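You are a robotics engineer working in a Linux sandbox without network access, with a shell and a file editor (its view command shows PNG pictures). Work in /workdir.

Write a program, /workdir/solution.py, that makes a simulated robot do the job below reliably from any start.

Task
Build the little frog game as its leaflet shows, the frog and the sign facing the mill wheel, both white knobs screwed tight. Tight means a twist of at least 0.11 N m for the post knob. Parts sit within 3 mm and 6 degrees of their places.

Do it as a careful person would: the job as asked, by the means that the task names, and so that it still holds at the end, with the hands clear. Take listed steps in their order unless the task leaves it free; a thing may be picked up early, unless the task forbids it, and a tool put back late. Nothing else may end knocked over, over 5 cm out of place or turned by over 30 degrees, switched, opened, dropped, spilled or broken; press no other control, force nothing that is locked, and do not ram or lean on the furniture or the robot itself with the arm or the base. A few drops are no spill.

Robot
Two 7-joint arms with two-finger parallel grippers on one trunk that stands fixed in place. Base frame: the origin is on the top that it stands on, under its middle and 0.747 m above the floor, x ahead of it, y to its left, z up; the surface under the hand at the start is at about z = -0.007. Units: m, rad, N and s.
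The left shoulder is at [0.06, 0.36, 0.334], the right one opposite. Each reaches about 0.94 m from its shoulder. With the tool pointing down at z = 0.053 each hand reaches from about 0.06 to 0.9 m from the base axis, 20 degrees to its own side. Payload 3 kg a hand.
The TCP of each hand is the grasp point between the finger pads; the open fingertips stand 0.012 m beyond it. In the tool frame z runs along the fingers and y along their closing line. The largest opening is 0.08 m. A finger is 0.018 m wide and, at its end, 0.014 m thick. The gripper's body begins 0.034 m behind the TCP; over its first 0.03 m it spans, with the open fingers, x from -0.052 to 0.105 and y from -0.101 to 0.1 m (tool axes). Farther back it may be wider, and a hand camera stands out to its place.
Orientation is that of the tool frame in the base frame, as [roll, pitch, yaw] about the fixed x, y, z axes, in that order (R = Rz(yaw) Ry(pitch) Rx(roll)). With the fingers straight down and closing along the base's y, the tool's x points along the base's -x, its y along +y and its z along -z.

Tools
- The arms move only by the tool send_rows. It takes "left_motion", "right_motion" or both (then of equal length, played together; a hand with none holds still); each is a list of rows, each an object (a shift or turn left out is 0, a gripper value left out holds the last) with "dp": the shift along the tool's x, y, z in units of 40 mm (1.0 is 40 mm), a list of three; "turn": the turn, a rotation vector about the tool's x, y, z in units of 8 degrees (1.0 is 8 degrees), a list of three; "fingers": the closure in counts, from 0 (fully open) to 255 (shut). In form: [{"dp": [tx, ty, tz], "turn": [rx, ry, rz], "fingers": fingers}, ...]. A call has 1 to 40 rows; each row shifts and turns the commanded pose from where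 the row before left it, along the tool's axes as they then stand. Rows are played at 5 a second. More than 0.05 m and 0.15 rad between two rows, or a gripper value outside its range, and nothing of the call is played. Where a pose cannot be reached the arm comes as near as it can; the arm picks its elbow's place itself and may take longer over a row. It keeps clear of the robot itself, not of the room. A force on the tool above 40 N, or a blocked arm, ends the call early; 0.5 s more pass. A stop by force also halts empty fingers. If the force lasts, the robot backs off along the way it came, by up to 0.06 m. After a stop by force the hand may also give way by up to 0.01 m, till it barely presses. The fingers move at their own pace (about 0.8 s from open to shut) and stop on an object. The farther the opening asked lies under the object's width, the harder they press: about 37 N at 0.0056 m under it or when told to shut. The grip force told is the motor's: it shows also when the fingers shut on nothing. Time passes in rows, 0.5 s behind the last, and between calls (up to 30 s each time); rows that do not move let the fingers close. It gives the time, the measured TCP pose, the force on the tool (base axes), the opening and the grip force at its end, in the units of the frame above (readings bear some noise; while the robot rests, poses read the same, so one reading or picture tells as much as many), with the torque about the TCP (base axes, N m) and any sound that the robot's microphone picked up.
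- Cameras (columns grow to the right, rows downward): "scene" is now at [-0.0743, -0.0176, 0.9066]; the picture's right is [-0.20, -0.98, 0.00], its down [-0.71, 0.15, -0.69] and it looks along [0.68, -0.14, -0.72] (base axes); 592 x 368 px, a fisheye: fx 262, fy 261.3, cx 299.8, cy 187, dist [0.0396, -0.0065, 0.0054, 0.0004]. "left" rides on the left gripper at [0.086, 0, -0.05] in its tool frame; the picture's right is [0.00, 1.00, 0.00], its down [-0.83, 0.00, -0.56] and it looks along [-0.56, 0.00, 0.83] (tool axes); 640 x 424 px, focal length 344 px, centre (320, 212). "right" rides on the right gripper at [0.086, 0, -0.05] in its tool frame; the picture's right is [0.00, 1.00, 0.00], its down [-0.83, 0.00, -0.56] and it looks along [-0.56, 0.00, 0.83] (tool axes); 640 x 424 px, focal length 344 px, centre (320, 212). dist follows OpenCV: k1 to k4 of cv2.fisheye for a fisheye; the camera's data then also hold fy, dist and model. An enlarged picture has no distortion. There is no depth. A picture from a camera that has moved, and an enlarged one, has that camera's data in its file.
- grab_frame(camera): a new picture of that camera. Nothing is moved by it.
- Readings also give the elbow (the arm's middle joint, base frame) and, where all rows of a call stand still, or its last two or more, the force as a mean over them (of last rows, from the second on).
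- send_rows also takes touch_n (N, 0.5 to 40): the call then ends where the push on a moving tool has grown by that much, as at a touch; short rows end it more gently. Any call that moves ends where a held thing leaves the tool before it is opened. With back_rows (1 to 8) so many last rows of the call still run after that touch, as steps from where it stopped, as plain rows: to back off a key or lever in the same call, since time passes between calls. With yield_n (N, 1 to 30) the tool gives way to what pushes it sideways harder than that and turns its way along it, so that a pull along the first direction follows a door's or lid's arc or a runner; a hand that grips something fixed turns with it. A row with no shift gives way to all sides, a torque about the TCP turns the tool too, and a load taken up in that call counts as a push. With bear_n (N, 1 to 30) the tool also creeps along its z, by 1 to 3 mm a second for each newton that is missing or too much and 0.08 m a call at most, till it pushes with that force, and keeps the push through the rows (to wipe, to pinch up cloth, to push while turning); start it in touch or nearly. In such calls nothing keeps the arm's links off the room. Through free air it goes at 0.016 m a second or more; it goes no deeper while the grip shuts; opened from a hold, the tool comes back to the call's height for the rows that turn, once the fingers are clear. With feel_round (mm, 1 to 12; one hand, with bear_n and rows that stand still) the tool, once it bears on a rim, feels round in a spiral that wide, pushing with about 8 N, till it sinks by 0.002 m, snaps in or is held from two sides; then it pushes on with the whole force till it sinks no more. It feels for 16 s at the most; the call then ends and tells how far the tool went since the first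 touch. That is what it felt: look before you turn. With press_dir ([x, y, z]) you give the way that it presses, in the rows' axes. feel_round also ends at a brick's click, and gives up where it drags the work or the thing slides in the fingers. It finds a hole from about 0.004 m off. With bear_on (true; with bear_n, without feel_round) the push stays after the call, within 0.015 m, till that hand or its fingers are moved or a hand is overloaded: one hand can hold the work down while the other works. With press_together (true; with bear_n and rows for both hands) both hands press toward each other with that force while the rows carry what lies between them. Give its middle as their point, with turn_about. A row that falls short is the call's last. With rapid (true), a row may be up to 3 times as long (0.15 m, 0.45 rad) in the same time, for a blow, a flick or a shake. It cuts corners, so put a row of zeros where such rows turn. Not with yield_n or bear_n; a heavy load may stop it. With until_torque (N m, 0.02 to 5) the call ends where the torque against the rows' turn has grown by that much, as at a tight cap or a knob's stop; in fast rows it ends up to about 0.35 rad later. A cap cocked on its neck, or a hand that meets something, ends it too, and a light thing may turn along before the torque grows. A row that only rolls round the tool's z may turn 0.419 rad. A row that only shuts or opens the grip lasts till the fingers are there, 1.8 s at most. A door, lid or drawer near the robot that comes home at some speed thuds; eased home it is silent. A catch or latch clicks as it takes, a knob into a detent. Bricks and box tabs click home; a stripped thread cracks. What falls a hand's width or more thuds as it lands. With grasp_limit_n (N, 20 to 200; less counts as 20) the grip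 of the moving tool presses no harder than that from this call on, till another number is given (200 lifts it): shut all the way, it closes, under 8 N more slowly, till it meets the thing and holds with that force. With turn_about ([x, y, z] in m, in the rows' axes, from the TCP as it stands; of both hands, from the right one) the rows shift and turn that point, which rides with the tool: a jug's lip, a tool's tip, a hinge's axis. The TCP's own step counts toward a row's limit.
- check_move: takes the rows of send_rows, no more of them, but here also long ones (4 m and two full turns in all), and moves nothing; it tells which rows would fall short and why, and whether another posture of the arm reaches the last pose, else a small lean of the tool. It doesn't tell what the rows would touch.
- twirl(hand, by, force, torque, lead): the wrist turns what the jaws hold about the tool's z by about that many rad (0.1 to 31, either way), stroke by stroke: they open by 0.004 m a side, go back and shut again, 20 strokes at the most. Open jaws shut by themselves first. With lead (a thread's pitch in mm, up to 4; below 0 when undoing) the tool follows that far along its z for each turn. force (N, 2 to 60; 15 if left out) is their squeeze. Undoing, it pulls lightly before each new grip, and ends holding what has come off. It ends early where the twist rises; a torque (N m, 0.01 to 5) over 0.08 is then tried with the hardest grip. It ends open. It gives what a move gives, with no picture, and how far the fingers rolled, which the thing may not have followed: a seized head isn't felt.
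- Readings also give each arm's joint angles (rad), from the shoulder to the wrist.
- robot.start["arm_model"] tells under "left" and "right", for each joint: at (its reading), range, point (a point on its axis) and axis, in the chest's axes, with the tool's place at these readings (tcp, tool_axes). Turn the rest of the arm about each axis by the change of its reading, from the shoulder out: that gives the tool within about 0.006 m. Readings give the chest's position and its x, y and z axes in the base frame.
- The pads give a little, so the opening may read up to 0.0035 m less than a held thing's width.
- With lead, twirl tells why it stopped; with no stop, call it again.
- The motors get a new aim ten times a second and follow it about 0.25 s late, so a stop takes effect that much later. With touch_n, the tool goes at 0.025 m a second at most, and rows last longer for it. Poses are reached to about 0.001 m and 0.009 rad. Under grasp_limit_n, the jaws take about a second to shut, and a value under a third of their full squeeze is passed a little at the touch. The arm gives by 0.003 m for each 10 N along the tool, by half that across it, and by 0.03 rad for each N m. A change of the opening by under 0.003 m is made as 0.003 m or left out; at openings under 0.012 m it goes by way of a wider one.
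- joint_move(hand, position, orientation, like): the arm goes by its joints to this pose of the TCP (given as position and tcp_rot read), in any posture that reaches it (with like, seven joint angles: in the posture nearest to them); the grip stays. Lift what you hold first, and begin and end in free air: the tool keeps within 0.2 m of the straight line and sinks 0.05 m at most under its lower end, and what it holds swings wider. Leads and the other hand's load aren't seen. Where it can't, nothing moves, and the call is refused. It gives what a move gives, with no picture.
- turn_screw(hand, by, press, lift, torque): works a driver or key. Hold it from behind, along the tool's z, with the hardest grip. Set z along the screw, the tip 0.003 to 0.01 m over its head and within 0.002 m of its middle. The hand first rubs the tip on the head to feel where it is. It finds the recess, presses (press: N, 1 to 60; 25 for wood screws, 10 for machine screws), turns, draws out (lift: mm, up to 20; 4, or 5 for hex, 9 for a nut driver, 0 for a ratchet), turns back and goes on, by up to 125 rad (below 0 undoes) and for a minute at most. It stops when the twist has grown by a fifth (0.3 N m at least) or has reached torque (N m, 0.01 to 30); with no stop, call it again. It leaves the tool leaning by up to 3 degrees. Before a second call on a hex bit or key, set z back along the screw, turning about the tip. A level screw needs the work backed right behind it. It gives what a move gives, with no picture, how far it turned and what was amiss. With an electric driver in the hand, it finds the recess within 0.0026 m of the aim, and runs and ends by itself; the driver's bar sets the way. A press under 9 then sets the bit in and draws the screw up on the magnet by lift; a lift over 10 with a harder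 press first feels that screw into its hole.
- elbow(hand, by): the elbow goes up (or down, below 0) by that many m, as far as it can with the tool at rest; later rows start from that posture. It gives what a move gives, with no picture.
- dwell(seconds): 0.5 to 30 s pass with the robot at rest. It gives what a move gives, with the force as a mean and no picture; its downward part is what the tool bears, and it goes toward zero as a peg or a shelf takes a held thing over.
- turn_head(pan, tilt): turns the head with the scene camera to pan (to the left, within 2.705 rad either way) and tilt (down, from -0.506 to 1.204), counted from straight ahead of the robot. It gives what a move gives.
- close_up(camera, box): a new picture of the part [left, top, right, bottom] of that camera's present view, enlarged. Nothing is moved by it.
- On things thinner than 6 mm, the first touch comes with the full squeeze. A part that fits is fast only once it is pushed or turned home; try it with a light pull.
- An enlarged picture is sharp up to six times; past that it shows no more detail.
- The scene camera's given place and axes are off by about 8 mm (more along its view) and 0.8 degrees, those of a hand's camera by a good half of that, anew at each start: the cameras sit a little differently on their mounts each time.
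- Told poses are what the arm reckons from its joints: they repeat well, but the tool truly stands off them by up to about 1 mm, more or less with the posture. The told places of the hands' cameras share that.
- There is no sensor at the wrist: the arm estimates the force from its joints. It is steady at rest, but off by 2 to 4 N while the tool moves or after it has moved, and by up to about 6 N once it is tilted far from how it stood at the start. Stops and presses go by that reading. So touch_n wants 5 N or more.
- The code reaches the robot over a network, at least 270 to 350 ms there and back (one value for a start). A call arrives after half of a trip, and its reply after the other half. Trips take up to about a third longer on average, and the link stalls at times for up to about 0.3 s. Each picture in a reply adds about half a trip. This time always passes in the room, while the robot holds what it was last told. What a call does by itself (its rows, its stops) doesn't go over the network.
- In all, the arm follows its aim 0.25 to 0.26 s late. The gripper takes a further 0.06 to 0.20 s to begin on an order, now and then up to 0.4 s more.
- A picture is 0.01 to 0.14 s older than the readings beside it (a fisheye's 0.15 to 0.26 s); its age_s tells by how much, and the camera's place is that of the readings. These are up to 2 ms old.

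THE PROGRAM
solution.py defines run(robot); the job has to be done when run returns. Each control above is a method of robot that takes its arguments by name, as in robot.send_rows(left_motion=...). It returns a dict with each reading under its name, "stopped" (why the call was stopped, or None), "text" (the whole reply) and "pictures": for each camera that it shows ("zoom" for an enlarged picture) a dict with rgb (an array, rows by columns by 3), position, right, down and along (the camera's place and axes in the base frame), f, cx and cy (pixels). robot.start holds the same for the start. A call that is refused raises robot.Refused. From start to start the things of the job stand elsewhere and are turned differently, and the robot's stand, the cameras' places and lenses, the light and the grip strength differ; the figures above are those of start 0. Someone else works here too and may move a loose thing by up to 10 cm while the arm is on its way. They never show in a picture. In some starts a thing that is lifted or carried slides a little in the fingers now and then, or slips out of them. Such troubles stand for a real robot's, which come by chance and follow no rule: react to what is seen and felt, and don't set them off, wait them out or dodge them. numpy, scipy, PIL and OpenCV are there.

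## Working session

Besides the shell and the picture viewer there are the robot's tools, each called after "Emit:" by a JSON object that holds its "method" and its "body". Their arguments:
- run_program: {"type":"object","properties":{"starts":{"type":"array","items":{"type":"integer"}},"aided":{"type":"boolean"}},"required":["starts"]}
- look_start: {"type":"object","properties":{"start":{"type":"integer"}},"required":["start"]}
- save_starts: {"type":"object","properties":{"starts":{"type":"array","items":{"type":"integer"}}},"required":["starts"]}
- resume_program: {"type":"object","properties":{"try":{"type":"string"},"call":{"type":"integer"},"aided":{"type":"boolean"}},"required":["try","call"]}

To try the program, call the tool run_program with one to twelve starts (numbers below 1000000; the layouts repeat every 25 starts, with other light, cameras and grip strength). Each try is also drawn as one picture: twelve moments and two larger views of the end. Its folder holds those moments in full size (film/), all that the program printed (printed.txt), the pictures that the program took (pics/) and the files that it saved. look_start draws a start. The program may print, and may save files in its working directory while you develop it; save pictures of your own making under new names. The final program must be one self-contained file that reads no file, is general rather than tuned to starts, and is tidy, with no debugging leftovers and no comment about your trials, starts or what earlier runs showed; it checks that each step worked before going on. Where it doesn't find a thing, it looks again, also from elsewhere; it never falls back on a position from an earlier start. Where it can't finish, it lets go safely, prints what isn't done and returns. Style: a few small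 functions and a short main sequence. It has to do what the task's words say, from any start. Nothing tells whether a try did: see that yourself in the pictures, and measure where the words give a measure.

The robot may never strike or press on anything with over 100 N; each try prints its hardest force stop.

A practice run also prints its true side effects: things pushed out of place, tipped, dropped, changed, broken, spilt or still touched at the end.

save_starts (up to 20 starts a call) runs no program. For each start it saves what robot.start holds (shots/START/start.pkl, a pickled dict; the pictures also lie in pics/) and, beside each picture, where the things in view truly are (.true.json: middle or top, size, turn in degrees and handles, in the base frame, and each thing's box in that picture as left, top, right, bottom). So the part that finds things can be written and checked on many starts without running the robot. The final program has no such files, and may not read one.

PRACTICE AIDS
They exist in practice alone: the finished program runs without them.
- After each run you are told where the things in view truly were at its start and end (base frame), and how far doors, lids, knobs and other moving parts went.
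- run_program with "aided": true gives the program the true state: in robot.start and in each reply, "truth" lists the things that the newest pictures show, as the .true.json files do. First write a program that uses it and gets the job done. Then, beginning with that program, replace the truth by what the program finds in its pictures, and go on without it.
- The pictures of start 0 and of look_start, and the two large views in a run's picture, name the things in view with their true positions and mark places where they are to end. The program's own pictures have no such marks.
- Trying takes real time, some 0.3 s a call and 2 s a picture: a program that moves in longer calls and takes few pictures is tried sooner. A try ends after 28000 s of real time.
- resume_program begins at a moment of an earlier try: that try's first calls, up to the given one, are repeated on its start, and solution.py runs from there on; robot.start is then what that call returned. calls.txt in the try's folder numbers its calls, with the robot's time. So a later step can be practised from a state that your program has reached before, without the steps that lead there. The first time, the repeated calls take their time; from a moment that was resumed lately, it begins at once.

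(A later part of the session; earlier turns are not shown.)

```bash
cd /workdir; ls runs | tail -3; cut -c1-600 runs/010_start5/notes.txt | sed 's/  */ /g' | grep -v stop: 
```

```text
008_start9
009_start0
010_start5
[ 1 1012s c 1] 0.15 [0.4499, 0.0156, 0.1742] [0.0, 0.06, -0.04] ['hardest press of base, trunk or arm so far: 66 N', 'stops so far: 4', 'fingers rolled: 0.035', 'strokes: 2', 'stopped: the twist at the wrist rose to the torque asked for']
[ 2 1025s c 1] 0.2 [0.45, 0.0157, 0.174] [0.2, 0.01, -0.01] ['hardest press of base, trunk or arm so far: 66 N', 'stops so far: 4', 'fingers rolled: 0.035', 'strokes: 2', 'stopped: the twist at the wrist rose to the torque asked for']
[ 3 1040s c 1] 0.25 [0.4502, 0.0155, 0.1739] [0.03, 0.05, -0.04] ['hardest press of base, trunk or arm so far: 66 N', 'stops so far: 4', 'fingers rolled: 0.506', 'strokes: 2', 'stopped: the twist at the wrist rose to the torque asked for']
[ 4 1057s c 1] 0.3 [0.4507, 0.0154, 0.1736] [-0.19, 0.1, -0.04] ['hardest press of base, trunk or arm so far: 66 N', 'stops so far: 4', 'fingers rolled: 1.501', 'strokes: 2']
[ 5 1073s c 1] 0.4 [0.45, 0.0155, 0.1736] [0.07, -0.03, 0.07] ['hardest press of base, trunk or arm so far: 66 N', 'stops so far: 4', 'fingers rolled: 1.501', 'strokes: 2']
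[ 6 1097s c 1] 0.5 [0.4498, 0.0156, 0.1736] [-0.04, 0.26, -0.04] ['hardest press of base, trunk or arm so far: 66 N', 'stops so far: 4', 'fingers rolled: 1.501', 'strokes: 2']
[ 7 1112s c 1] 0.7 [0.4504, 0.0152, 0.1734] [0.12, 0.11, -0.03] ['hardest press of base, trunk or arm so far: 66 N', 'stops so far: 4', 'fingers rolled: 1.501', 'strokes: 2']
[ 8 1134s c 1] 1.0 [0.4496, 0.0153, 0.173] [0.09, 0.09, -0.13] ['hardest press of base, trunk or arm so far: 66 N', 'stops so far: 4', 'fingers rolled: 1.501', 'strokes: 2']
[ 9 1134s c 1] [{'name': 'frog game case', 'centre': [0.315, 0.101, 0.077], 'size': [0.26, 0.24, 0.171], 'yaw': -170.0, 'tilt': 0, 'foot_top_z': [-0.008, 0.163]}, {'name': 'post knob', 'centre': [0.45, 0.015, 0.168], 'size': [0.032, 0.032, 0.032], 'yaw': -179.0, 'tilt': 0, 'foot_top_z': [0.152, 0.184]}, {'name': 'post knob', 'centre': [0.386, -0.239, 0.017], 'size': [0.032, 0.032, 0.032], 'yaw': -85.0, 'tilt': 0, 'foot_top_z': [0.001, 0.033]}]
```

```bash
cd /workdir && ls && wc -l src/*.py *.py && cat build.py && cat src/a_geom.py src/b_shapes.py
```

```text
build.py
dev.py
ed.py
fitcase.py
fitparts.py
hand.py
harness.py
hk_exp.py
hk_main.py
hk_survey.py
lib0.py
mont.py
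mount0.pkl
n.sh
pics
rp.py
runs
shots
solution.py
src
start0
t.py
t2.py
t3.py
v
   161 src/a_geom.py
   179 src/b_shapes.py
   227 src/c_vision.py
   147 src/e_arm.py
   179 src/f_survey.py
   111 src/g_plan.py
   170 src/h_work.py
    13 build.py
    39 dev.py
     9 ed.py
    51 fitcase.py
    67 fitparts.py
    20 hand.py
   104 harness.py
     6 hk_exp.py
    45 hk_main.py
    11 hk_survey.py
    47 lib0.py
    15 mont.py
    42 rp.py
  1284 solution.py
    20 t.py
    18 t2.py
    12 t3.py
  2977 total
"""build.py final | build.py hooks.py [run snapindex]"""
import sys, glob, pickle, base64
src=''.join(open(f).read() for f in sorted(glob.glob('src/*.py')))
if sys.argv[1]!='final':
    h=open('harness.py').read().replace('#HOOKS#',''.join(open(f).read() for f in sys.argv[1].split(',')))
    if len(sys.argv)>2:
        s=pickle.load(open(f'runs/{sys.argv[2]}/log.pkl','rb'))['snaps'][int(sys.argv[3])]
        print('resume at call',s['n'])
        h=h.replace('#STATE#',f"STATE = pickle.loads(base64.b64decode({base64.b64encode(pickle.dumps(s))!r}))")
    src+=h
open('solution.py','w').write(src)
compile(src,'solution.py','exec')
print(len(src.splitlines()),'lines')
"""Builds the little frog game: frog, mill wheel, bridges, side panels, sign, sun and knobs.

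Every thing is modelled as a few convex pieces. Their outlines are matched to the pictures to
find the things, and their surfaces are used to pick grips and paths that touch nothing else.
Poses are 4 x 4 matrices in metres; shapes are written down in millimetres.
"""
import functools
import itertools
from collections import namedtuple
from dataclasses import dataclass

import cv2
import numpy as np
from scipy.optimize import least_squares
from scipy.spatial import ConvexHull
from scipy.spatial.transform import Rotation

MM = 0.001
COLOURS = ["yellow", "white", "green", "red", "pale", "plain"]


# ---------------------------------------------------------------- poses

def frame(position=(0, 0, 0), axes=np.eye(3)):
    pose = np.eye(4)
    pose[:3, :3], pose[:3, 3] = axes, position
    return pose


def shift(x=0.0, y=0.0, z=0.0):
    return frame((x, y, z))


def turn(axis, degrees):
    return frame(axes=Rotation.from_euler(axis, degrees, degrees=True).as_matrix())


def inv(pose):
    return frame(-pose[:3, :3].T @ pose[:3, 3], pose[:3, :3].T)


def apply(pose, points):
    return np.asarray(points) @ pose[:3, :3].T + pose[:3, 3]


def twist(six):
    """The pose made of a shift and a rotation vector."""
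    return frame(six[:3], Rotation.from_rotvec(six[3:]).as_matrix())


def untwist(pose):
    return np.r_[pose[:3, 3], Rotation.from_matrix(pose[:3, :3]).as_rotvec()]


def at_height(pose, height):
    """The pose raised to at least that height."""
    return shift(z=max(0.0, height - pose[2, 3])) @ pose


def apart(first, second):
    return np.linalg.norm(first[:3, 3] - second[:3, 3])


def heading(pose):
    return np.degrees(np.arctan2(pose[1, 0], pose[0, 0]))


def slant(pose):
    """The angle between a pose's z axis and straight up."""
    return np.degrees(np.arccos(np.clip(pose[2, 2], -1, 1)))


def unit(vectors):
    return vectors / (np.linalg.norm(vectors, axis=-1, keepdims=True) + 1e-12)


# ---------------------------------------------------------------- shapes

def box(xs, ys, zs):
    """The corners of a box; a single number stands for a span that wide about zero."""
    spans = [(-s / 2, s / 2) if np.isscalar(s) else s for s in (xs, ys, zs)]
    return np.array(list(itertools.product(*spans)), float)


def lathe(profile, sides=20):
    """Points of a round body about z, from pairs of radius and height."""
    angles = np.arange(sides) * 2 * np.pi / sides
    return np.array([(r * np.cos(a), r * np.sin(a), z) for r, z in profile for a in angles])


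def ball(radii, sides=12):
    rises = np.linspace(-1.45, 1.45, sides // 2 + 1)
    return lathe(list(zip(np.cos(rises), np.sin(rises))), sides) * radii


def mirrored(*pieces):
    return [piece * (side, 1, 1) for piece in pieces for side in (1, -1)]


def edge_samples(hull, spacing):
    """Rows of point, direction and the two faces' normals along the edges of a convex piece."""
    rows = []
    for face, neighbours in enumerate(hull.neighbors):
        for corner, other in enumerate(neighbours):
            normals = hull.equations[[face, other], :3]
            if other > face and normals[0] @ normals[1] < 0.9999:
                a, b = hull.points[np.delete(hull.simplices[face], corner)]
                count = max(1, round(np.linalg.norm(b - a) / spacing))
                points = a + np.outer((np.arange(count) + 0.5) / count, b - a)
                rows.append(np.c_[points, np.tile(np.r_[unit(b - a), normals.ravel()], (count, 1))])
    return np.vstack(rows).reshape(-1, 4, 3)


def surface_samples(hull, spacing):
    points = []
    for a, b, c in hull.points[hull.simplices]:
        count = int(np.linalg.norm([b - a, c - a, c - b], axis=1).max() / spacing) + 1
        i, j = np.triu_indices(count + 1)
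        points.append(a + np.outer(i / count, b - a) + np.outer(1 - j / count, c - a))
    points = np.vstack(points)
    cells = np.round(points / spacing * 2)
    return np.vstack([hull.points, points[np.unique(cells, axis=0, return_index=True)[1]]])


class Shape:
    """A rigid body made of convex pieces, listed by their colour; a turned one is round about z."""

    def __init__(self, spacing=2, turned=False, **coloured):
        pieces = [(COLOURS.index(name), ConvexHull(points * MM))
                  for name, group in coloured.items() for points in group]
        self.colours = np.array([colour for colour, _ in pieces])
        self.hulls = [hull for _, hull in pieces]
        edges = [edge_samples(hull, spacing * MM) for hull in self.hulls]
        self.edges = np.vstack(edges)
        self.edge_colours = np.repeat(self.colours, [len(rows) for rows in edges])
        self.planes = np.vstack([hull.equations for hull in self.hulls]).astype(np.float32)
        self.first_planes = np.cumsum([0] + [len(hull.equations) for hull in self.hulls[:-1]])
        self.cloud = np.vstack([surface_samples(hull, 2.5 * spacing * MM) for hull in self.hulls])
        self.bounds = np.array([self.cloud.min(0), self.cloud.max(0)])
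        self.middle = self.bounds.mean(0)
        self.radius = np.linalg.norm(self.cloud - self.middle, axis=1).max()
        self.core = self.hulls[0].points.mean(0)
        self.turned = turned
        self.grain = max(3 * MM, self.radius / 16)

    def hits(self, pose, eye, rays):
        """How far each ray from the eye runs till it meets the body, and the colour there."""
        eye, rays = apply(inv(pose), eye), rays @ pose[:3, :3]
        distance, colour = np.full(len(rays), np.inf), np.full(len(rays), -1)
        near = np.linalg.norm(np.cross(self.middle - eye, rays), axis=1) < self.radius
        if near.any():
            slope = rays[near].astype(np.float32) @ self.planes[:, :3].T
            slope[slope == 0] = 1e-9
            cut = -(self.planes @ np.append(eye, 1)).astype(np.float32) / slope
            enter = np.maximum.reduceat(np.where(slope < 0, cut, 0), self.first_planes, axis=1)
            leave = np.minimum.reduceat(np.where(slope > 0, cut, 9), self.first_planes, axis=1)
            enter[(enter >= leave) | (enter <= 0)] = np.inf
            distance[near], colour[near] = enter.min(1), self.colours[enter.argmin(1)]
        return distance, np.where(np.isfinite(distance), colour, -1)


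DECK = 60


def case_shape():
    low, tall = (DECK, DECK + 41.7), (DECK, DECK + 99.8)
    lips = [box(3.6, (9, 16.1), low) + (118 + side, -108, 0) for side in (7.4, -7.4)]
    lips += [lip * (1, -1, 1) for lip in lips]
    lips += [box((101.9, 109), 3.6, tall) + (0, 108 + side, 0) for side in (7.4, -7.4)]
    posts = [box(18.3, 18.3, low) + (118, -108, 0), box(18.3, 18.3, tall) + (118, 108, 0)]
    prong = np.vstack([box(5, (3.1, 7.9), (22, 26)), box(5, (5.2, 7.9), (23, 29.2))])
    brass = mirrored(box((20.6, 23.6), (5.4, 64.6), (0, 6)),
                     *[lathe([(6.5, 0), (6.5, 12)]) + (x, -55, 0) for x in (47, 93)],
                     *[piece + (21, -55, 0) for piece in (box(5, 15.8, (0, 22)), prong, prong * (1, -1, 1))])
    brass += [box(47.2, (5.4, 8.4), (0, 6)), box(47.2, (61.6, 64.6), (0, 6))]
    return Shape(green=[box(259.7, 239.7, (DECK - 9.5, DECK))],
                 red=[box(255.8, 235.8, (0, DECK - 9.5))] + mirrored(*posts, *lips),
                 yellow=[piece + (0, 0, DECK) for piece in brass],
                 plain=mirrored(lathe([(3, DECK + 100), (3, DECK + 111.5)], 8) + (118, 108, 0)))


def frog_shape():
    jaws = [apply(turn("x", -24), box(27.2, (-10.7, 8), 4.7)) + (0, -17, 40.5),
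            box(26.4, (-28.2, -9), (21.5, 26.2))]
    limbs = mirrored(ball(4.8) + (9, -14.7, 47), ball((6.2, 12.8, 9.7)) + (14, 11, 15.6),
                     apply(turn("x", -20), box(4, 5, 18)) + (14, -17.5, 15))
    return Shape(yellow=[box(40, 51.6, (0, 7)), ball((18.2, 21.2, 18), 20) + (0, 3.2, 24), *jaws, *limbs],
                 plain=[box(22, (-21, -10), (26, 38))])


def wheel_shape():
    hub, axle = (apply(turn("y", 90), lathe([(r, -half), (r, half)], 12)) for r, half in ((4, 17.5), (2.5, 27)))
    return Shape(yellow=[box(29.9, 37.7, 3), box(29.9, 3, 37.7), hub], plain=[axle])


def bridge_shape():
    ribs = [box((x, x), 14, (-9, 0)) + (0, 0, 40.8 - 8 * (x / 28) ** 2) for x in np.linspace(-28, 28, 7)]
    legs = mirrored(lathe([(2.2, 0), (3, 1.5), (3, 30)], 12) + (23, 0, 0))
    return Shape(yellow=[np.vstack(ribs[k:k + 2]) for k in (2, 3, 1, 4, 0, 5)] + legs)


def sun_shape():
    ray = np.vstack([box(11.3, 8, 42.1), box(1.8, 8, 51.7)])
    return Shape(yellow=[apply(turn("y", angle), ray) + (0, 0, 40) for angle in range(0, 180, 30)]
                 + [box(16, 6, (0, 25))])


def panel(length, height):
    return np.vstack([box(length, 10, (1.4, height - 1.4)), box(length - 2.8, 7.2, (0, height))])


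def board_shape():
    holders = mirrored(box(5, 16, (9, 38)) + (21, -5, 0),
                       *[lathe([(7, 9), (7, 19)], 12) + (x, -71, 0) for x in (32, 78)])
    return Shape(3, pale=[box(210, 200, (0, 9))], plain=holders + [box(24, 14, (9, 21)) + (55, 65, 0)])


def rack_shape():
    clips = [box(24, 6, (9, 23)) + (65, slot + side, 0) for slot in (-60, 0, 60) for side in (9, -9)]
    return Shape(3, pale=[box(230, 170, (0, 9))], plain=mirrored(*clips))


def leaflet_shape():
    return Shape(4, white=[apply(turn("x", -28), box(420, (0, 3), (0, 300)))])


def hand_boxes(opening):
    """Low and high corners of the fingers, palm, camera and wrist, in the tool's frame."""
    finger = [box(18, (0, 14), (-7, 12)), box(20, (7, 21), (-16, -6)), box(22, (10, 26), (-35, -16))]
    body = [box(40, 202, (-110, -34)), box((-52, -20), 36, (-88, -50)), box((70, 108), 26, (-95, -54)),
            box((20, 70), 12, (-110, -72)), box(130, 130, (-290, -108))]
    pieces = mirrored(*[piece[:, (1, 0, 2)] + (opening / MM / 2, 0, 0) for piece in finger])
    return np.sort([piece[:, (1, 0, 2)] for piece in pieces] + body, axis=1)[:, (0, -1)] * MM


@functools.cache
def hand_shape(opening_mm):
    return Shape(4, plain=[box(*corners.T / MM) for corners in hand_boxes(opening_mm * MM)])


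# ---------------------------------------------------------------- kinds of things and their grips

Grip = namedtuple("Grip", "pose width cost final")
X, Y, Z = np.eye(3)


def grips(points, closing, approach, width, pitches, cost=0.0, depths=(3,), final=True):
    """Tool poses in a part's frame; the pinched point lies a depth beyond the TCP."""
    axes = np.column_stack([np.cross(closing, approach), closing, approach])
    return [Grip(frame(np.multiply(point, MM), axes) @ turn("y", pitch) @ turn("z", flip) @ shift(z=-depth * MM),
                 width * MM, cost + 0.03 * depth, final)
            for point, pitch, flip, depth in itertools.product(points, pitches, (0, 180), depths)]


def all_round(some, twins):
    return [grip._replace(pose=twin @ grip.pose) for twin in twins for grip in some]


@dataclass(eq=False)
class Kind:
    """usual and fallen: body directions that may point down. entry: how deep the part goes into its seat."""
    name: str
    shape: Shape
    grips: tuple = ()
    twins: tuple = (np.eye(4),)
    entry: float = 0.0
    usual: tuple = (-Z,)
    fallen: tuple = ()


BOTH_WAYS = (np.eye(4), turn("z", 180))
EITHER_EDGE = (np.eye(4), shift(z=40 * MM) @ turn("x", 180))
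PADDLES = [turn("x", angle) for angle in range(0, 360, 90)]
SPINS = [turn("z", angle) for angle in range(0, 360, 15)]
LEANS = range(-45, 46, 15)
AROUND = range(-180, 180, 15)

CASE = Kind("case", case_shape())
BOARD = Kind("figure board", board_shape())
RACK = Kind("panel rack", rack_shape())
LEAFLET = Kind("leaflet", leaflet_shape())
FROG = Kind(
    "frog", frog_shape(), entry=6 * MM,
    grips=grips([(0, 4, 23)], X, -Z, 39, AROUND, 0, (3, 8)) + grips([(0, -2, 24)], Y, -Z, 53, AROUND, 0.4, (3, 8))
    + grips([(0, 0, 4), (10, 0, 4), (-10, 0, 4)], Y, Z, 53, AROUND, 0.7, final=False),
    fallen=[(0.4, 0, -1), (-0.4, 0, -1), (0, 0.4, -1), (0, -0.4, -1), X, -X, Y, -Y, (0, 0.35, 1)])
WHEEL = Kind(
    "mill wheel", wheel_shape(), entry=7.5 * MM, twins=[a @ b for a in BOTH_WAYS for b in PADDLES],
    grips=all_round(grips([(0, 0, 15)], Y, -Z, 3, (-20, 0, 20)), PADDLES)
    + grips([(0, 0, 0)], X, -Z, 54, AROUND, 0.8),
    usual=[(0, 0.27, -1)], fallen=[-Z, (0, 1, -1), (0.84, 0, -0.54), (0.74, 0.47, -0.47)])
BRIDGE = Kind(
    "bridge", bridge_shape(), entry=12 * MM, twins=BOTH_WAYS,
    grips=grips([(0, 0, 35)], Y, -Z, 14, range(-90, 91, 15)) + grips([(0, 0, 35)], Y, Z, 14, (0,), 0.5, final=False)
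    + all_round(grips([(17, 0, 33)], Y, -Z, 14, range(-90, 91, 15), 0.5), BOTH_WAYS)
    + grips([(0, 0, 28.5)], X, -Z, 56, AROUND, 0.4, (3, 7), final=False)
    + grips([(0, 0, 36.3)], Z, Y, 9, AROUND, 0.6, (3, 7), final=False)
    + all_round(grips([(23, 0, 12)], X, Y, 6, AROUND, 1.2, (3, 7), final=False), BOTH_WAYS),
    usual=[-Z, Y], fallen=[(0.25, 0, -1), (0.3, 1, 0), (-0.3, 1, 0), (0, 1, 0.4), (0, 1, -0.4), Z])
SIDE = Kind(
    "side panel", Shape(yellow=[panel(193.7, 40)]), entry=42 * MM,
    twins=[a @ b for a in BOTH_WAYS for b in EITHER_EDGE],
    grips=all_round([grip for x in range(-60, 61, 15) for grip in grips([(x, 0, 32)], Y, -Z, 10, LEANS, abs(x) / 60)
                     + grips([(x, 0, 20)], Z, Y, 40, (0,), abs(x) / 60, (9,), final=False)], EITHER_EDGE),
    fallen=[Y])
SIGN = Kind(
    "sign", Shape(yellow=[panel(212.8, 98), box(22, 12, (98, 110))]), entry=100 * MM,
    grips=[grip for x in (-40, -23, 23, 40) for grip in grips([(x, 0, 90)], Y, -Z, 10, LEANS, abs(x) / 40)]
    + grips([(0, 0, 108)], X, Y, 22, (0, 180), 0, (8,), final=False),
    fallen=[Y, -Y])
SUN = Kind(
    "sun", sun_shape(), entry=12 * MM, twins=BOTH_WAYS,
    grips=grips([(0, 0, 40)], Y, -Z, 8, range(-90, 91, 15), -0.3, (13, 22))
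    + all_round(grips([(0, 0, 40)], X, Y, 50, (0, 180), 0, (9,), final=False),
                [shift(z=40 * MM) @ turn("y", angle) @ shift(z=-40 * MM) for angle in (-45, -15, 15, 45)]),
    fallen=[Y, (0, 1, 0.3), (0, 1, -0.3)])
KNOB = Kind(
    "knob", Shape(turned=True, white=[lathe([(16, 0), (16, 21.7), (13.3, 26), (7, 30.4), (1, 32)], 24)]),
    entry=11.5 * MM, twins=SPINS[::2],
    grips=all_round(grips([(0, 0, 18)], Y, -Z, 32, (0,), 0, (4,))
                    + grips([(0, 0, 14)], Y, -Z, 32, [a for a in range(-160, 181, 20) if a], final=False),
                    SPINS[:12]),
    usual=[(0, 0.2, -1)], fallen=[(0, 0.5, -1), Y, (0, 0.5, 1)])


def misfit(kind, pose, goal):
    """How far the corners of a thing are from where they would be at the goal."""
    corners = box(*kind.shape.bounds.T) * ((0, 0, 1) if kind.shape.turned else 1)
    return min(np.linalg.norm(apply(pose, corners) - apply(goal @ twin, corners), axis=1).max() for twin in kind.twins)


@dataclass(eq=False)
class Thing:
    kind: Kind
    pose: np.ndarray = None
    fitted: bool = False

    @property
    def middle(self):
        return apply(self.pose, self.kind.shape.middle)
```

```bash
cd /workdir && cat src/c_vision.py src/e_arm.py
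```

```text
# ---------------------------------------------------------------- matching outlines to pictures

def likeness(rgb, colour):
    """How much each pixel looks like the colour; a clear edge is a drop by about one."""
    r, g, b = np.moveaxis(np.log(rgb + 6), -1, 0)
    name = COLOURS[colour]
    if name == "yellow":
        warm = rgb[..., :2].min(-1)
        glare = np.maximum(warm - 210, 0) / 18
        return (np.minimum(r, g) - b) / 0.5 + (warm - rgb[..., 2]) / 80 + glare
    if name == "white":
        return (b - 0.6 * np.maximum(r, g)) / 0.3
    if name == "pale":
        return (g + b) / 0.6
    return (g - r) / 0.35 if name == "green" else (r - g) / 0.35


class View:
    """A picture, the pose of the camera that took it, and by how much that may be off."""

    def __init__(self, picture, pose, doubt=0.3 * MM):
        self.rgb = cv2.GaussianBlur(picture["rgb"].astype(np.float32), (0, 0), 0.8)
        self.f, self.centre = picture["f"], np.array([picture["cx"], picture["cy"]]) - 0.5
        self.size = np.array(self.rgb.shape[1::-1])
        self.pose, self.doubt = pose, doubt

    def project(self, points):
        local = apply(inv(self.pose), points)
        depth = np.maximum(local[..., 2], 1e-3)
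        return local[..., :2] / depth[..., None] * self.f + self.centre, depth

    def shows(self, pixels, border=4):
        return ((pixels > border) & (pixels < self.size - 1 - border)).all(-1)

    def sample(self, pixels):
        return cv2.remap(self.rgb, pixels.astype(np.float32), None, cv2.INTER_LINEAR,
                         borderMode=cv2.BORDER_REPLICATE)


def outline(shape, pose, view, others=(), limit=500):
    """Points, outward directions and colours of the body's visible colour borders."""
    eye = view.pose[:3, 3]
    points = apply(pose, shape.edges[:, 0])
    along, first, second = np.moveaxis(shape.edges[:, 1:] @ pose[:3, :3].T, 1, 0)
    rays = points - eye
    rim = (np.sum(first * rays, 1) < 0) != (np.sum(second * rays, 1) < 0)
    pixels, depth = view.project(points)
    pick = np.flatnonzero(rim & view.shows(pixels) & (shape.edge_colours != COLOURS.index("plain")))
    cells = np.round(pixels[pick] / view.f * np.median(depth) / (1.2 * MM)) @ (1, 1e4)
    pick = pick[np.sort(np.unique(cells, return_index=True)[1])]
    pick = pick[::len(pick) // limit + 1]
    points, colours = points[pick], shape.edge_colours[pick]
    outward = unit(np.cross(along[pick], rays[pick]))
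    outward *= np.sign(np.sum(outward * (first + second)[pick], 1))[:, None]
    reach = np.linalg.norm(rays[pick], axis=1)
    beside = unit(rays[pick] + outward * np.maximum(0.6 * MM, 2 * reach / view.f)[:, None])
    nearest, behind = shape.hits(pose, eye, beside)
    for other, place in others:
        distance, colour = other.hits(place, eye, beside)
        behind = np.where(distance < nearest, colour, behind)
        nearest = np.minimum(distance, nearest)
    seen = (nearest > reach - 2 * MM) & (behind != colours)
    return points[seen], outward[seen], colours[seen]


def match_edges(view, points, outward, colours, reach):
    """How far outward of each outline point the picture's edge lies, and how clear that is."""
    pixels, depth = view.project(points)
    normal = view.project(points + outward * MM)[0] - pixels
    scale = np.linalg.norm(normal, axis=1) / MM
    normal = unit(normal)
    span = reach * np.median(scale)
    stride = max(1.0, span / 16)
    steps = np.arange(-int(span / stride) - 5, int(span / stride) + 6) * stride
    lines = pixels[:, None] + normal[:, None] * steps[:, None]
    across = (normal[:, ::-1] * (1.5, -1.5))[:, None]
    profile = sum(view.sample(lines + k * across) for k in (-1, 0, 1)) / 3
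    like = np.zeros(profile.shape[:2])
    for colour in set(colours):
        like[colours == colour] = likeness(profile[colours == colour], colour)
    drop = np.clip(like[:, :-6] - like[:, 6:], 0, 1)
    change = np.linalg.norm(profile[:, 3:-1] - profile[:, 1:-3], axis=2)
    contrast = np.sqrt(change[:, 1:-1] / (change.max(1, keepdims=True) + 1e-6))
    peak = (change[:, 1:-1] >= change[:, :-2]) & (change[:, 1:-1] >= change[:, 2:])
    merit = peak * contrast * (0.1 + drop) * np.exp(-0.5 * (steps[3:-3] / max(span, 2)) ** 2)
    rows, best = np.arange(len(points)), merit.argmax(1)
    before, at, after = (change[rows, best + k] for k in range(3))
    fine = np.clip((after - before) / (2 * (2 * at - before - after) + 1e-6), -0.5, 0.5)
    offset = (steps[3:-3][best] + fine * stride) / scale
    return offset, drop[rows, best] * peak[rows, best], np.maximum(0.25 * MM, 0.6 * depth / view.f)


def solve_step(slopes, offset, clear, noise, reach, moved, stiffness):
    """A least-squares step that pays little heed to edges which disagree with the rest."""
    step = np.zeros(len(moved))
    for width in (reach, reach / 2, reach / 4):
        misfit = (offset - slopes @ step) / np.maximum(width, noise)
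        weight = clear / (1 + misfit ** 2) ** 2 / (noise ** 2 + width ** 2) / 6
        step = np.linalg.solve(slopes.T * weight @ slopes + np.diag(stiffness),
                               slopes.T * weight @ offset - stiffness * moved)
    return step


def agreement(shape, pose, view, others=()):
    """For each visible outline point, whether it lies on a clear edge."""
    points, outward, colours = outline(shape, pose, view, others)
    if len(points) < 12:
        return np.zeros(0)
    offset, clear, noise = match_edges(view, points, outward, colours, MM)
    return np.minimum(1, 2 * clear) * (abs(offset) < 2.5 * noise)


FREE = (0.02, 0.02, 0.02, 0.5, 0.5, 0.5)
LEVEL = (0.02, 0.02, 0.02, 1e-4, 1e-4, 0.5)
ON_TABLE = (0.03, 0.03, 1e-4, 1e-4, 1e-4, 0.3)


def refine(shape, start, views, others=(), reach=6 * MM, slack=FREE):
    """Moves a pose, within its slack about the body's own axes, till the outline lies on edges.

    Gives the new pose and the share of the visible outline that the pictures bear out.
    """
    middle, axes = start @ frame(shape.middle), start[:3, :3]
    slack = np.minimum(slack, (1, 1, 1, 1, 1, 1e-4 if shape.turned else 1))
    stiffness = 1 / np.square(np.r_[slack, np.repeat([view.doubt for view in views], 3)])
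    moved, seen = np.zeros(len(stiffness)), [start] * len(views)
    for reach in np.geomspace(reach, 1.2 * MM, 2 + int(2.5 * np.log(reach / MM))):
        rows = []
        for own, view, place in zip(np.eye(len(views)), views, seen):
            points, outward, colours = outline(shape, place, view, others)
            if len(points):
                levers = np.cross(points - apply(place, shape.middle), outward)
                found = match_edges(view, points, outward, colours, reach)
                rows.append(np.column_stack([outward @ axes, levers @ axes, np.kron(own, outward), *found]))
        if not rows:
            return start, 0.0
        rows = np.vstack(rows)
        moved += solve_step(rows[:, :-3], *rows[:, -3:].T, reach, moved, stiffness)
        pose = middle @ twist(moved[:6]) @ frame(-shape.middle)
        seen = [frame(own) @ pose for own in moved[6:].reshape(-1, 3)]
    marks = np.concatenate([agreement(shape, place, view, others) for view, place in zip(views, seen)])
    return pose, marks.sum() / (len(marks) + 5)


def unexplained(shape, pose, views, others):
    """The share of a body that is neither hidden by the others nor seen against one of its own colour."""
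    points = apply(pose, shape.cloud[::len(shape.cloud) // 100 + 1])
    free = np.ones((len(views), len(points)), bool)
    for row, view in zip(free, views):
        eye = view.pose[:3, 3]
        for other, place in others:
            distance, colour = other.hits(place, eye, unit(points - eye))
            row &= (distance > np.linalg.norm(points - eye, axis=1)) & (colour != shape.colours[0])
    return free.mean(1).max()


# ---------------------------------------------------------------- searching the table

BEARINGS = 16


def edge_maps(view, colour, grain):
    """For each outward direction, how clear an edge of the colour lies within grain pixels."""
    like = cv2.GaussianBlur(likeness(view.rgb, colour), (0, 0), 0.8)
    slope = -np.dstack(np.gradient(like)[::-1])
    strength = np.clip(5 * np.linalg.norm(slope, axis=2) - 0.2, 0, 1)
    angles = np.arange(BEARINGS) * 2 * np.pi / BEARINGS
    facing = np.maximum(unit(slope) @ np.float32([np.cos(angles), np.sin(angles)]), 0) ** 6
    disc = cv2.getStructuringElement(cv2.MORPH_ELLIPSE, (int(grain * 0.5) * 2 + 1,) * 2)
    return np.array([cv2.GaussianBlur(cv2.dilate(strength * facing[..., k], disc), (0, 0), grain / 4)
                     for k in range(BEARINGS)])


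def look_up(image, view, points, *layer):
    pixels = np.clip(view.project(points)[0].round().astype(int), 0, view.size - 1)
    return image[(*layer, pixels[..., 1], pixels[..., 0])]


def coloured_spots(views, colour, region, grain):
    """The points of a grid at which every picture shows the colour."""
    axes = [np.arange(low, high + grain / 2, grain) for low, high in region]
    spots = np.stack(np.meshgrid(*axes), -1).reshape(-1, 3)
    for view in views:
        like = likeness(view.rgb, colour)
        mask = cv2.dilate(np.uint8(like > np.percentile(like, 45) + 0.8), np.ones((5, 5)))
        spots = spots[view.shows(view.project(spots)[0]) & (look_up(mask, view, spots) > 0)]
    return spots


def attitudes(downs, step):
    """Orientations that have one of the given body directions pointing down."""
    for down in downs:
        rest = frame(axes=Rotation.align_vectors([(0, 0, -1)], [unit(np.array(down, float))])[0].as_matrix())
        yield from (turn("z", yaw) @ rest for yaw in np.arange(0, 360, step))


def vote(shape, pose, shifts, view, maps):
    """How well the outline meets the edges when the body is moved by each of the shifts."""
    points, outward, colours = outline(shape, pose, view, limit=250)
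    pick = np.flatnonzero(colours == shape.colours[0])
    pick = pick[::len(pick) // 50 + 1]
    points, outward = points[pick], outward[pick]
    du, dv = (view.project(points + outward * MM)[0] - view.project(points)[0]).T
    bearings = np.round(np.arctan2(dv, du) / (2 * np.pi) * BEARINGS).astype(int) % BEARINGS
    return look_up(maps, view, points + shifts[:, None], bearings).sum(1) / (len(points) + 2)


def guesses(shape, downs, views, spots, floors):
    """Rough poses, best first, with the body's core at a spot and its underside near that spot's floor."""
    if not len(spots):
        return []
    middle, found = spots.mean(0), []
    maps = [edge_maps(view, shape.colours[0], shape.grain * view.f / view.project(middle)[1]) for view in views]
    for attitude in attitudes(downs, np.degrees(1.7 * shape.grain / shape.radius)):
        attitude = attitude @ frame(-shape.core)
        gap = spots[:, 2] + apply(attitude, shape.cloud)[:, 2].min() - floors
        near = spots[abs(gap - 5 * MM) < 6 * MM + shape.grain / 2]
        if len(near):
            centre = near.mean(0)
            votes = sum(vote(shape, frame(centre) @ attitude, near - centre, *pair) for pair in zip(views, maps))
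            for _ in range(4):
                best = votes.argmax()
                found.append((votes[best], frame(near[best]) @ attitude))
                votes[np.linalg.norm(near - near[best], axis=1) < 6 * shape.grain] = 0
    return [pose for votes, pose in sorted(found, key=lambda pair: -pair[0]) if votes > 0.2 * len(views)]


# ---------------------------------------------------------------- cameras and arms

DOWN = turn("y", 180)


def tool_pose(position, yaw, tilt=0.0):
    return shift(*position) @ turn("z", yaw) @ DOWN @ turn("y", tilt)


def told_pose(picture):
    axes = np.column_stack([picture["right"], picture["down"], picture["along"]])
    return frame(picture["position"], Rotation.from_matrix(axes).as_matrix())


class Arm:
    """One arm: where it is, where it was told to be, and how to get it elsewhere."""

    def __init__(self, robot, name):
        self.robot, self.name = robot, name
        self.side = 1 if name == "left" else -1
        self.shoulder = np.array(robot.start["arm_model"][name]["point"][0][:2])
        self.park = tool_pose((0.38, 0.6 * self.side, 0.44), -90 * self.side, -13)
        self.load = self.grip = None
        self.read(robot.start)
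        self.aim, self.readings = self.tool, 1

    def read(self, reply):
        axes = Rotation.from_euler("xyz", reply[self.name + "_tcp_rot"]).as_matrix()
        self.tool = frame(reply[self.name + "_position"], axes)
        self.opening = reply[self.name + "_grip_width"]
        self.reply = reply
        if self.load:
            self.load.pose = self.tool @ inv(self.grip.pose)

    def follow(self, reply):
        """Takes in a reply; the aim is averaged toward the readings, which scatter about it."""
        self.read(reply)
        miss = untwist(inv(self.aim) @ self.tool)
        arrived = not reply["stopped"] and np.linalg.norm(miss[:3]) < 2.5 * MM and np.linalg.norm(miss[3:]) < 0.025
        self.readings = min(self.readings + 1, 10) if arrived else 1
        self.aim = self.aim @ twist(miss / self.readings)
        return arrived

    def wrist_middle(self, pose):
        return np.arctan2(*(pose[:2, 3] - self.shoulder)[::-1]) - self.side * np.pi / 4

    def coordinates(self, pose):
        """Position, lean and wrist turn of a pose; the turn is counted within the wrist's range."""
        axis = np.cross((0, 0, -1), pose[:3, 2])
        lean = unit(axis) * np.arctan2(np.linalg.norm(axis), -pose[2, 2])
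        level = Rotation.from_rotvec(-lean).apply(-pose[:3, 0])
        middle = self.wrist_middle(pose)
        yaw = middle + (np.arctan2(level[1], level[0]) - middle + np.pi) % (2 * np.pi) - np.pi
        return np.r_[pose[:3, 3], lean, yaw]

    def strain(self, pose):
        """Grows toward the ends of the arm's reach and of the wrist's range."""
        reach = np.linalg.norm(apply(pose, (0, 0, -0.21))[:2] - self.shoulder)
        wrist = self.coordinates(pose)[6] - self.wrist_middle(pose)
        return ((reach - 0.5) / 0.25) ** 4 + (wrist / 2.5) ** 4

    def between(self, poses, step=0.035, swing=0.13):
        """The poses passed on the way through the given ones, without the first."""
        passed = []
        for a, b in itertools.pairwise(map(self.coordinates, poses)):
            angle = np.linalg.norm((b - a)[3:6]) + abs(b[6] - a[6])
            count = int(max(np.linalg.norm((b - a)[:3]) / step, angle / swing)) + 1
            passed += [twist(c[:6]) @ turn("z", np.degrees(c[6])) @ DOWN for c in np.linspace(a, b, count + 1)[1:]]
        return passed

    def rows(self, poses):
        steps = [untwist(inv(a) @ b) for a, b in itertools.pairwise([self.aim, *poses])]
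        return {self.name + "_motion": [{"dp": (s[:3] / 0.04).tolist(), "turn": (np.degrees(s[3:]) / 8).tolist()}
                                        for s in steps]}

    def can_reach(self, *poses):
        way = self.between([self.aim, *poses], step=0.25, swing=0.8)
        return len(way) <= 40 and "fall short" not in self.robot.check_move(**self.rows(way))["text"]

    def move(self, *poses, step=0.035, **options):
        """Moves through the poses and tells whether the last one was reached."""
        way = self.between([self.aim, *poses], step)
        for first in range(0, len(way), 40):
            part = way[first:first + 40]
            reply = self.robot.send_rows(**self.rows(part), **options)
            self.aim = part[-1]
            if not self.follow(reply):
                return False
        return True

    def fingers(self, opening):
        closure = round(255 * (1 - min(opening / 0.08, 1)))
        self.follow(self.robot.send_rows(**{self.name + "_motion": [{"fingers": closure}]}))

    def holds(self, grip):
        return max(grip.width - 4.5 * MM, 0.8 * MM) < self.opening < grip.width + 3 * MM


class Bench:
    """The robot, its cameras' corrections and all that is known of the things on the table."""

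    def __init__(self, robot):
        self.robot = robot
        self.arms = {name: Arm(robot, name) for name in ("left", "right")}
        self.lenses = dict(robot.start["pictures"])
        self.eyes = {name: inv(arm.tool) @ told_pose(self.lenses[name]) for name, arm in self.arms.items()}
        self.mounts = {name: np.eye(4) for name in self.lenses}
        self.case = Thing(CASE)
        self.parts = [Thing(kind) for kind in (SIGN, SIDE, SIDE, KNOB, KNOB, FROG, SUN, WHEEL, BRIDGE, BRIDGE)]
        self.props = []

    @property
    def table(self):
        return self.case.pose[2, 3]

    def other(self, arm):
        return self.arms["right" if arm.name == "left" else "left"]

    def things(self, *without):
        return [thing for thing in (self.case, *self.parts, *self.props)
                if thing.pose is not None and thing not in without]

    def bodies(self, *without):
        """The shapes and poses of all that can hide something."""
        hands = [(hand_shape(round(arm.opening / MM)), arm.tool) for arm in self.arms.values()]
        return [(thing.kind.shape, thing.pose) for thing in self.things(*without)] + hands

    def cloud(self, *without):
        return np.vstack([apply(thing.pose, thing.kind.shape.cloud) for thing in self.things(*without)])

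    def look(self, camera, point, radius, doubt=0.3 * MM):
        """A new picture, enlarged to what lies within the radius of the point."""
        lens = self.lenses[camera]
        eye = self.arms[camera].tool @ self.eyes[camera] if camera in self.arms else told_pose(lens)
        local = apply(inv(eye @ self.mounts[camera]), point)
        off_axis = local[:2] / local[2]
        if "dist" in lens:
            off_axis = unit(off_axis) * np.arctan(np.linalg.norm(off_axis))
        size = np.array(lens["rgb"].shape[1::-1])
        half = lens["f"] * radius / local[2] * (np.ones(2) if "dist" in lens else size / size[1])
        half = np.clip(half, size / 12, size / 2)
        centre = np.clip(off_axis * lens["f"] + (lens["cx"], lens["cy"]), half, size - half)
        corners = np.r_[centre - half, centre + half].round().astype(int).tolist()
        picture = self.robot.close_up(camera=camera, box=corners)["pictures"]["zoom"]
        return View(picture, told_pose(picture) @ self.mounts[camera], doubt)
```

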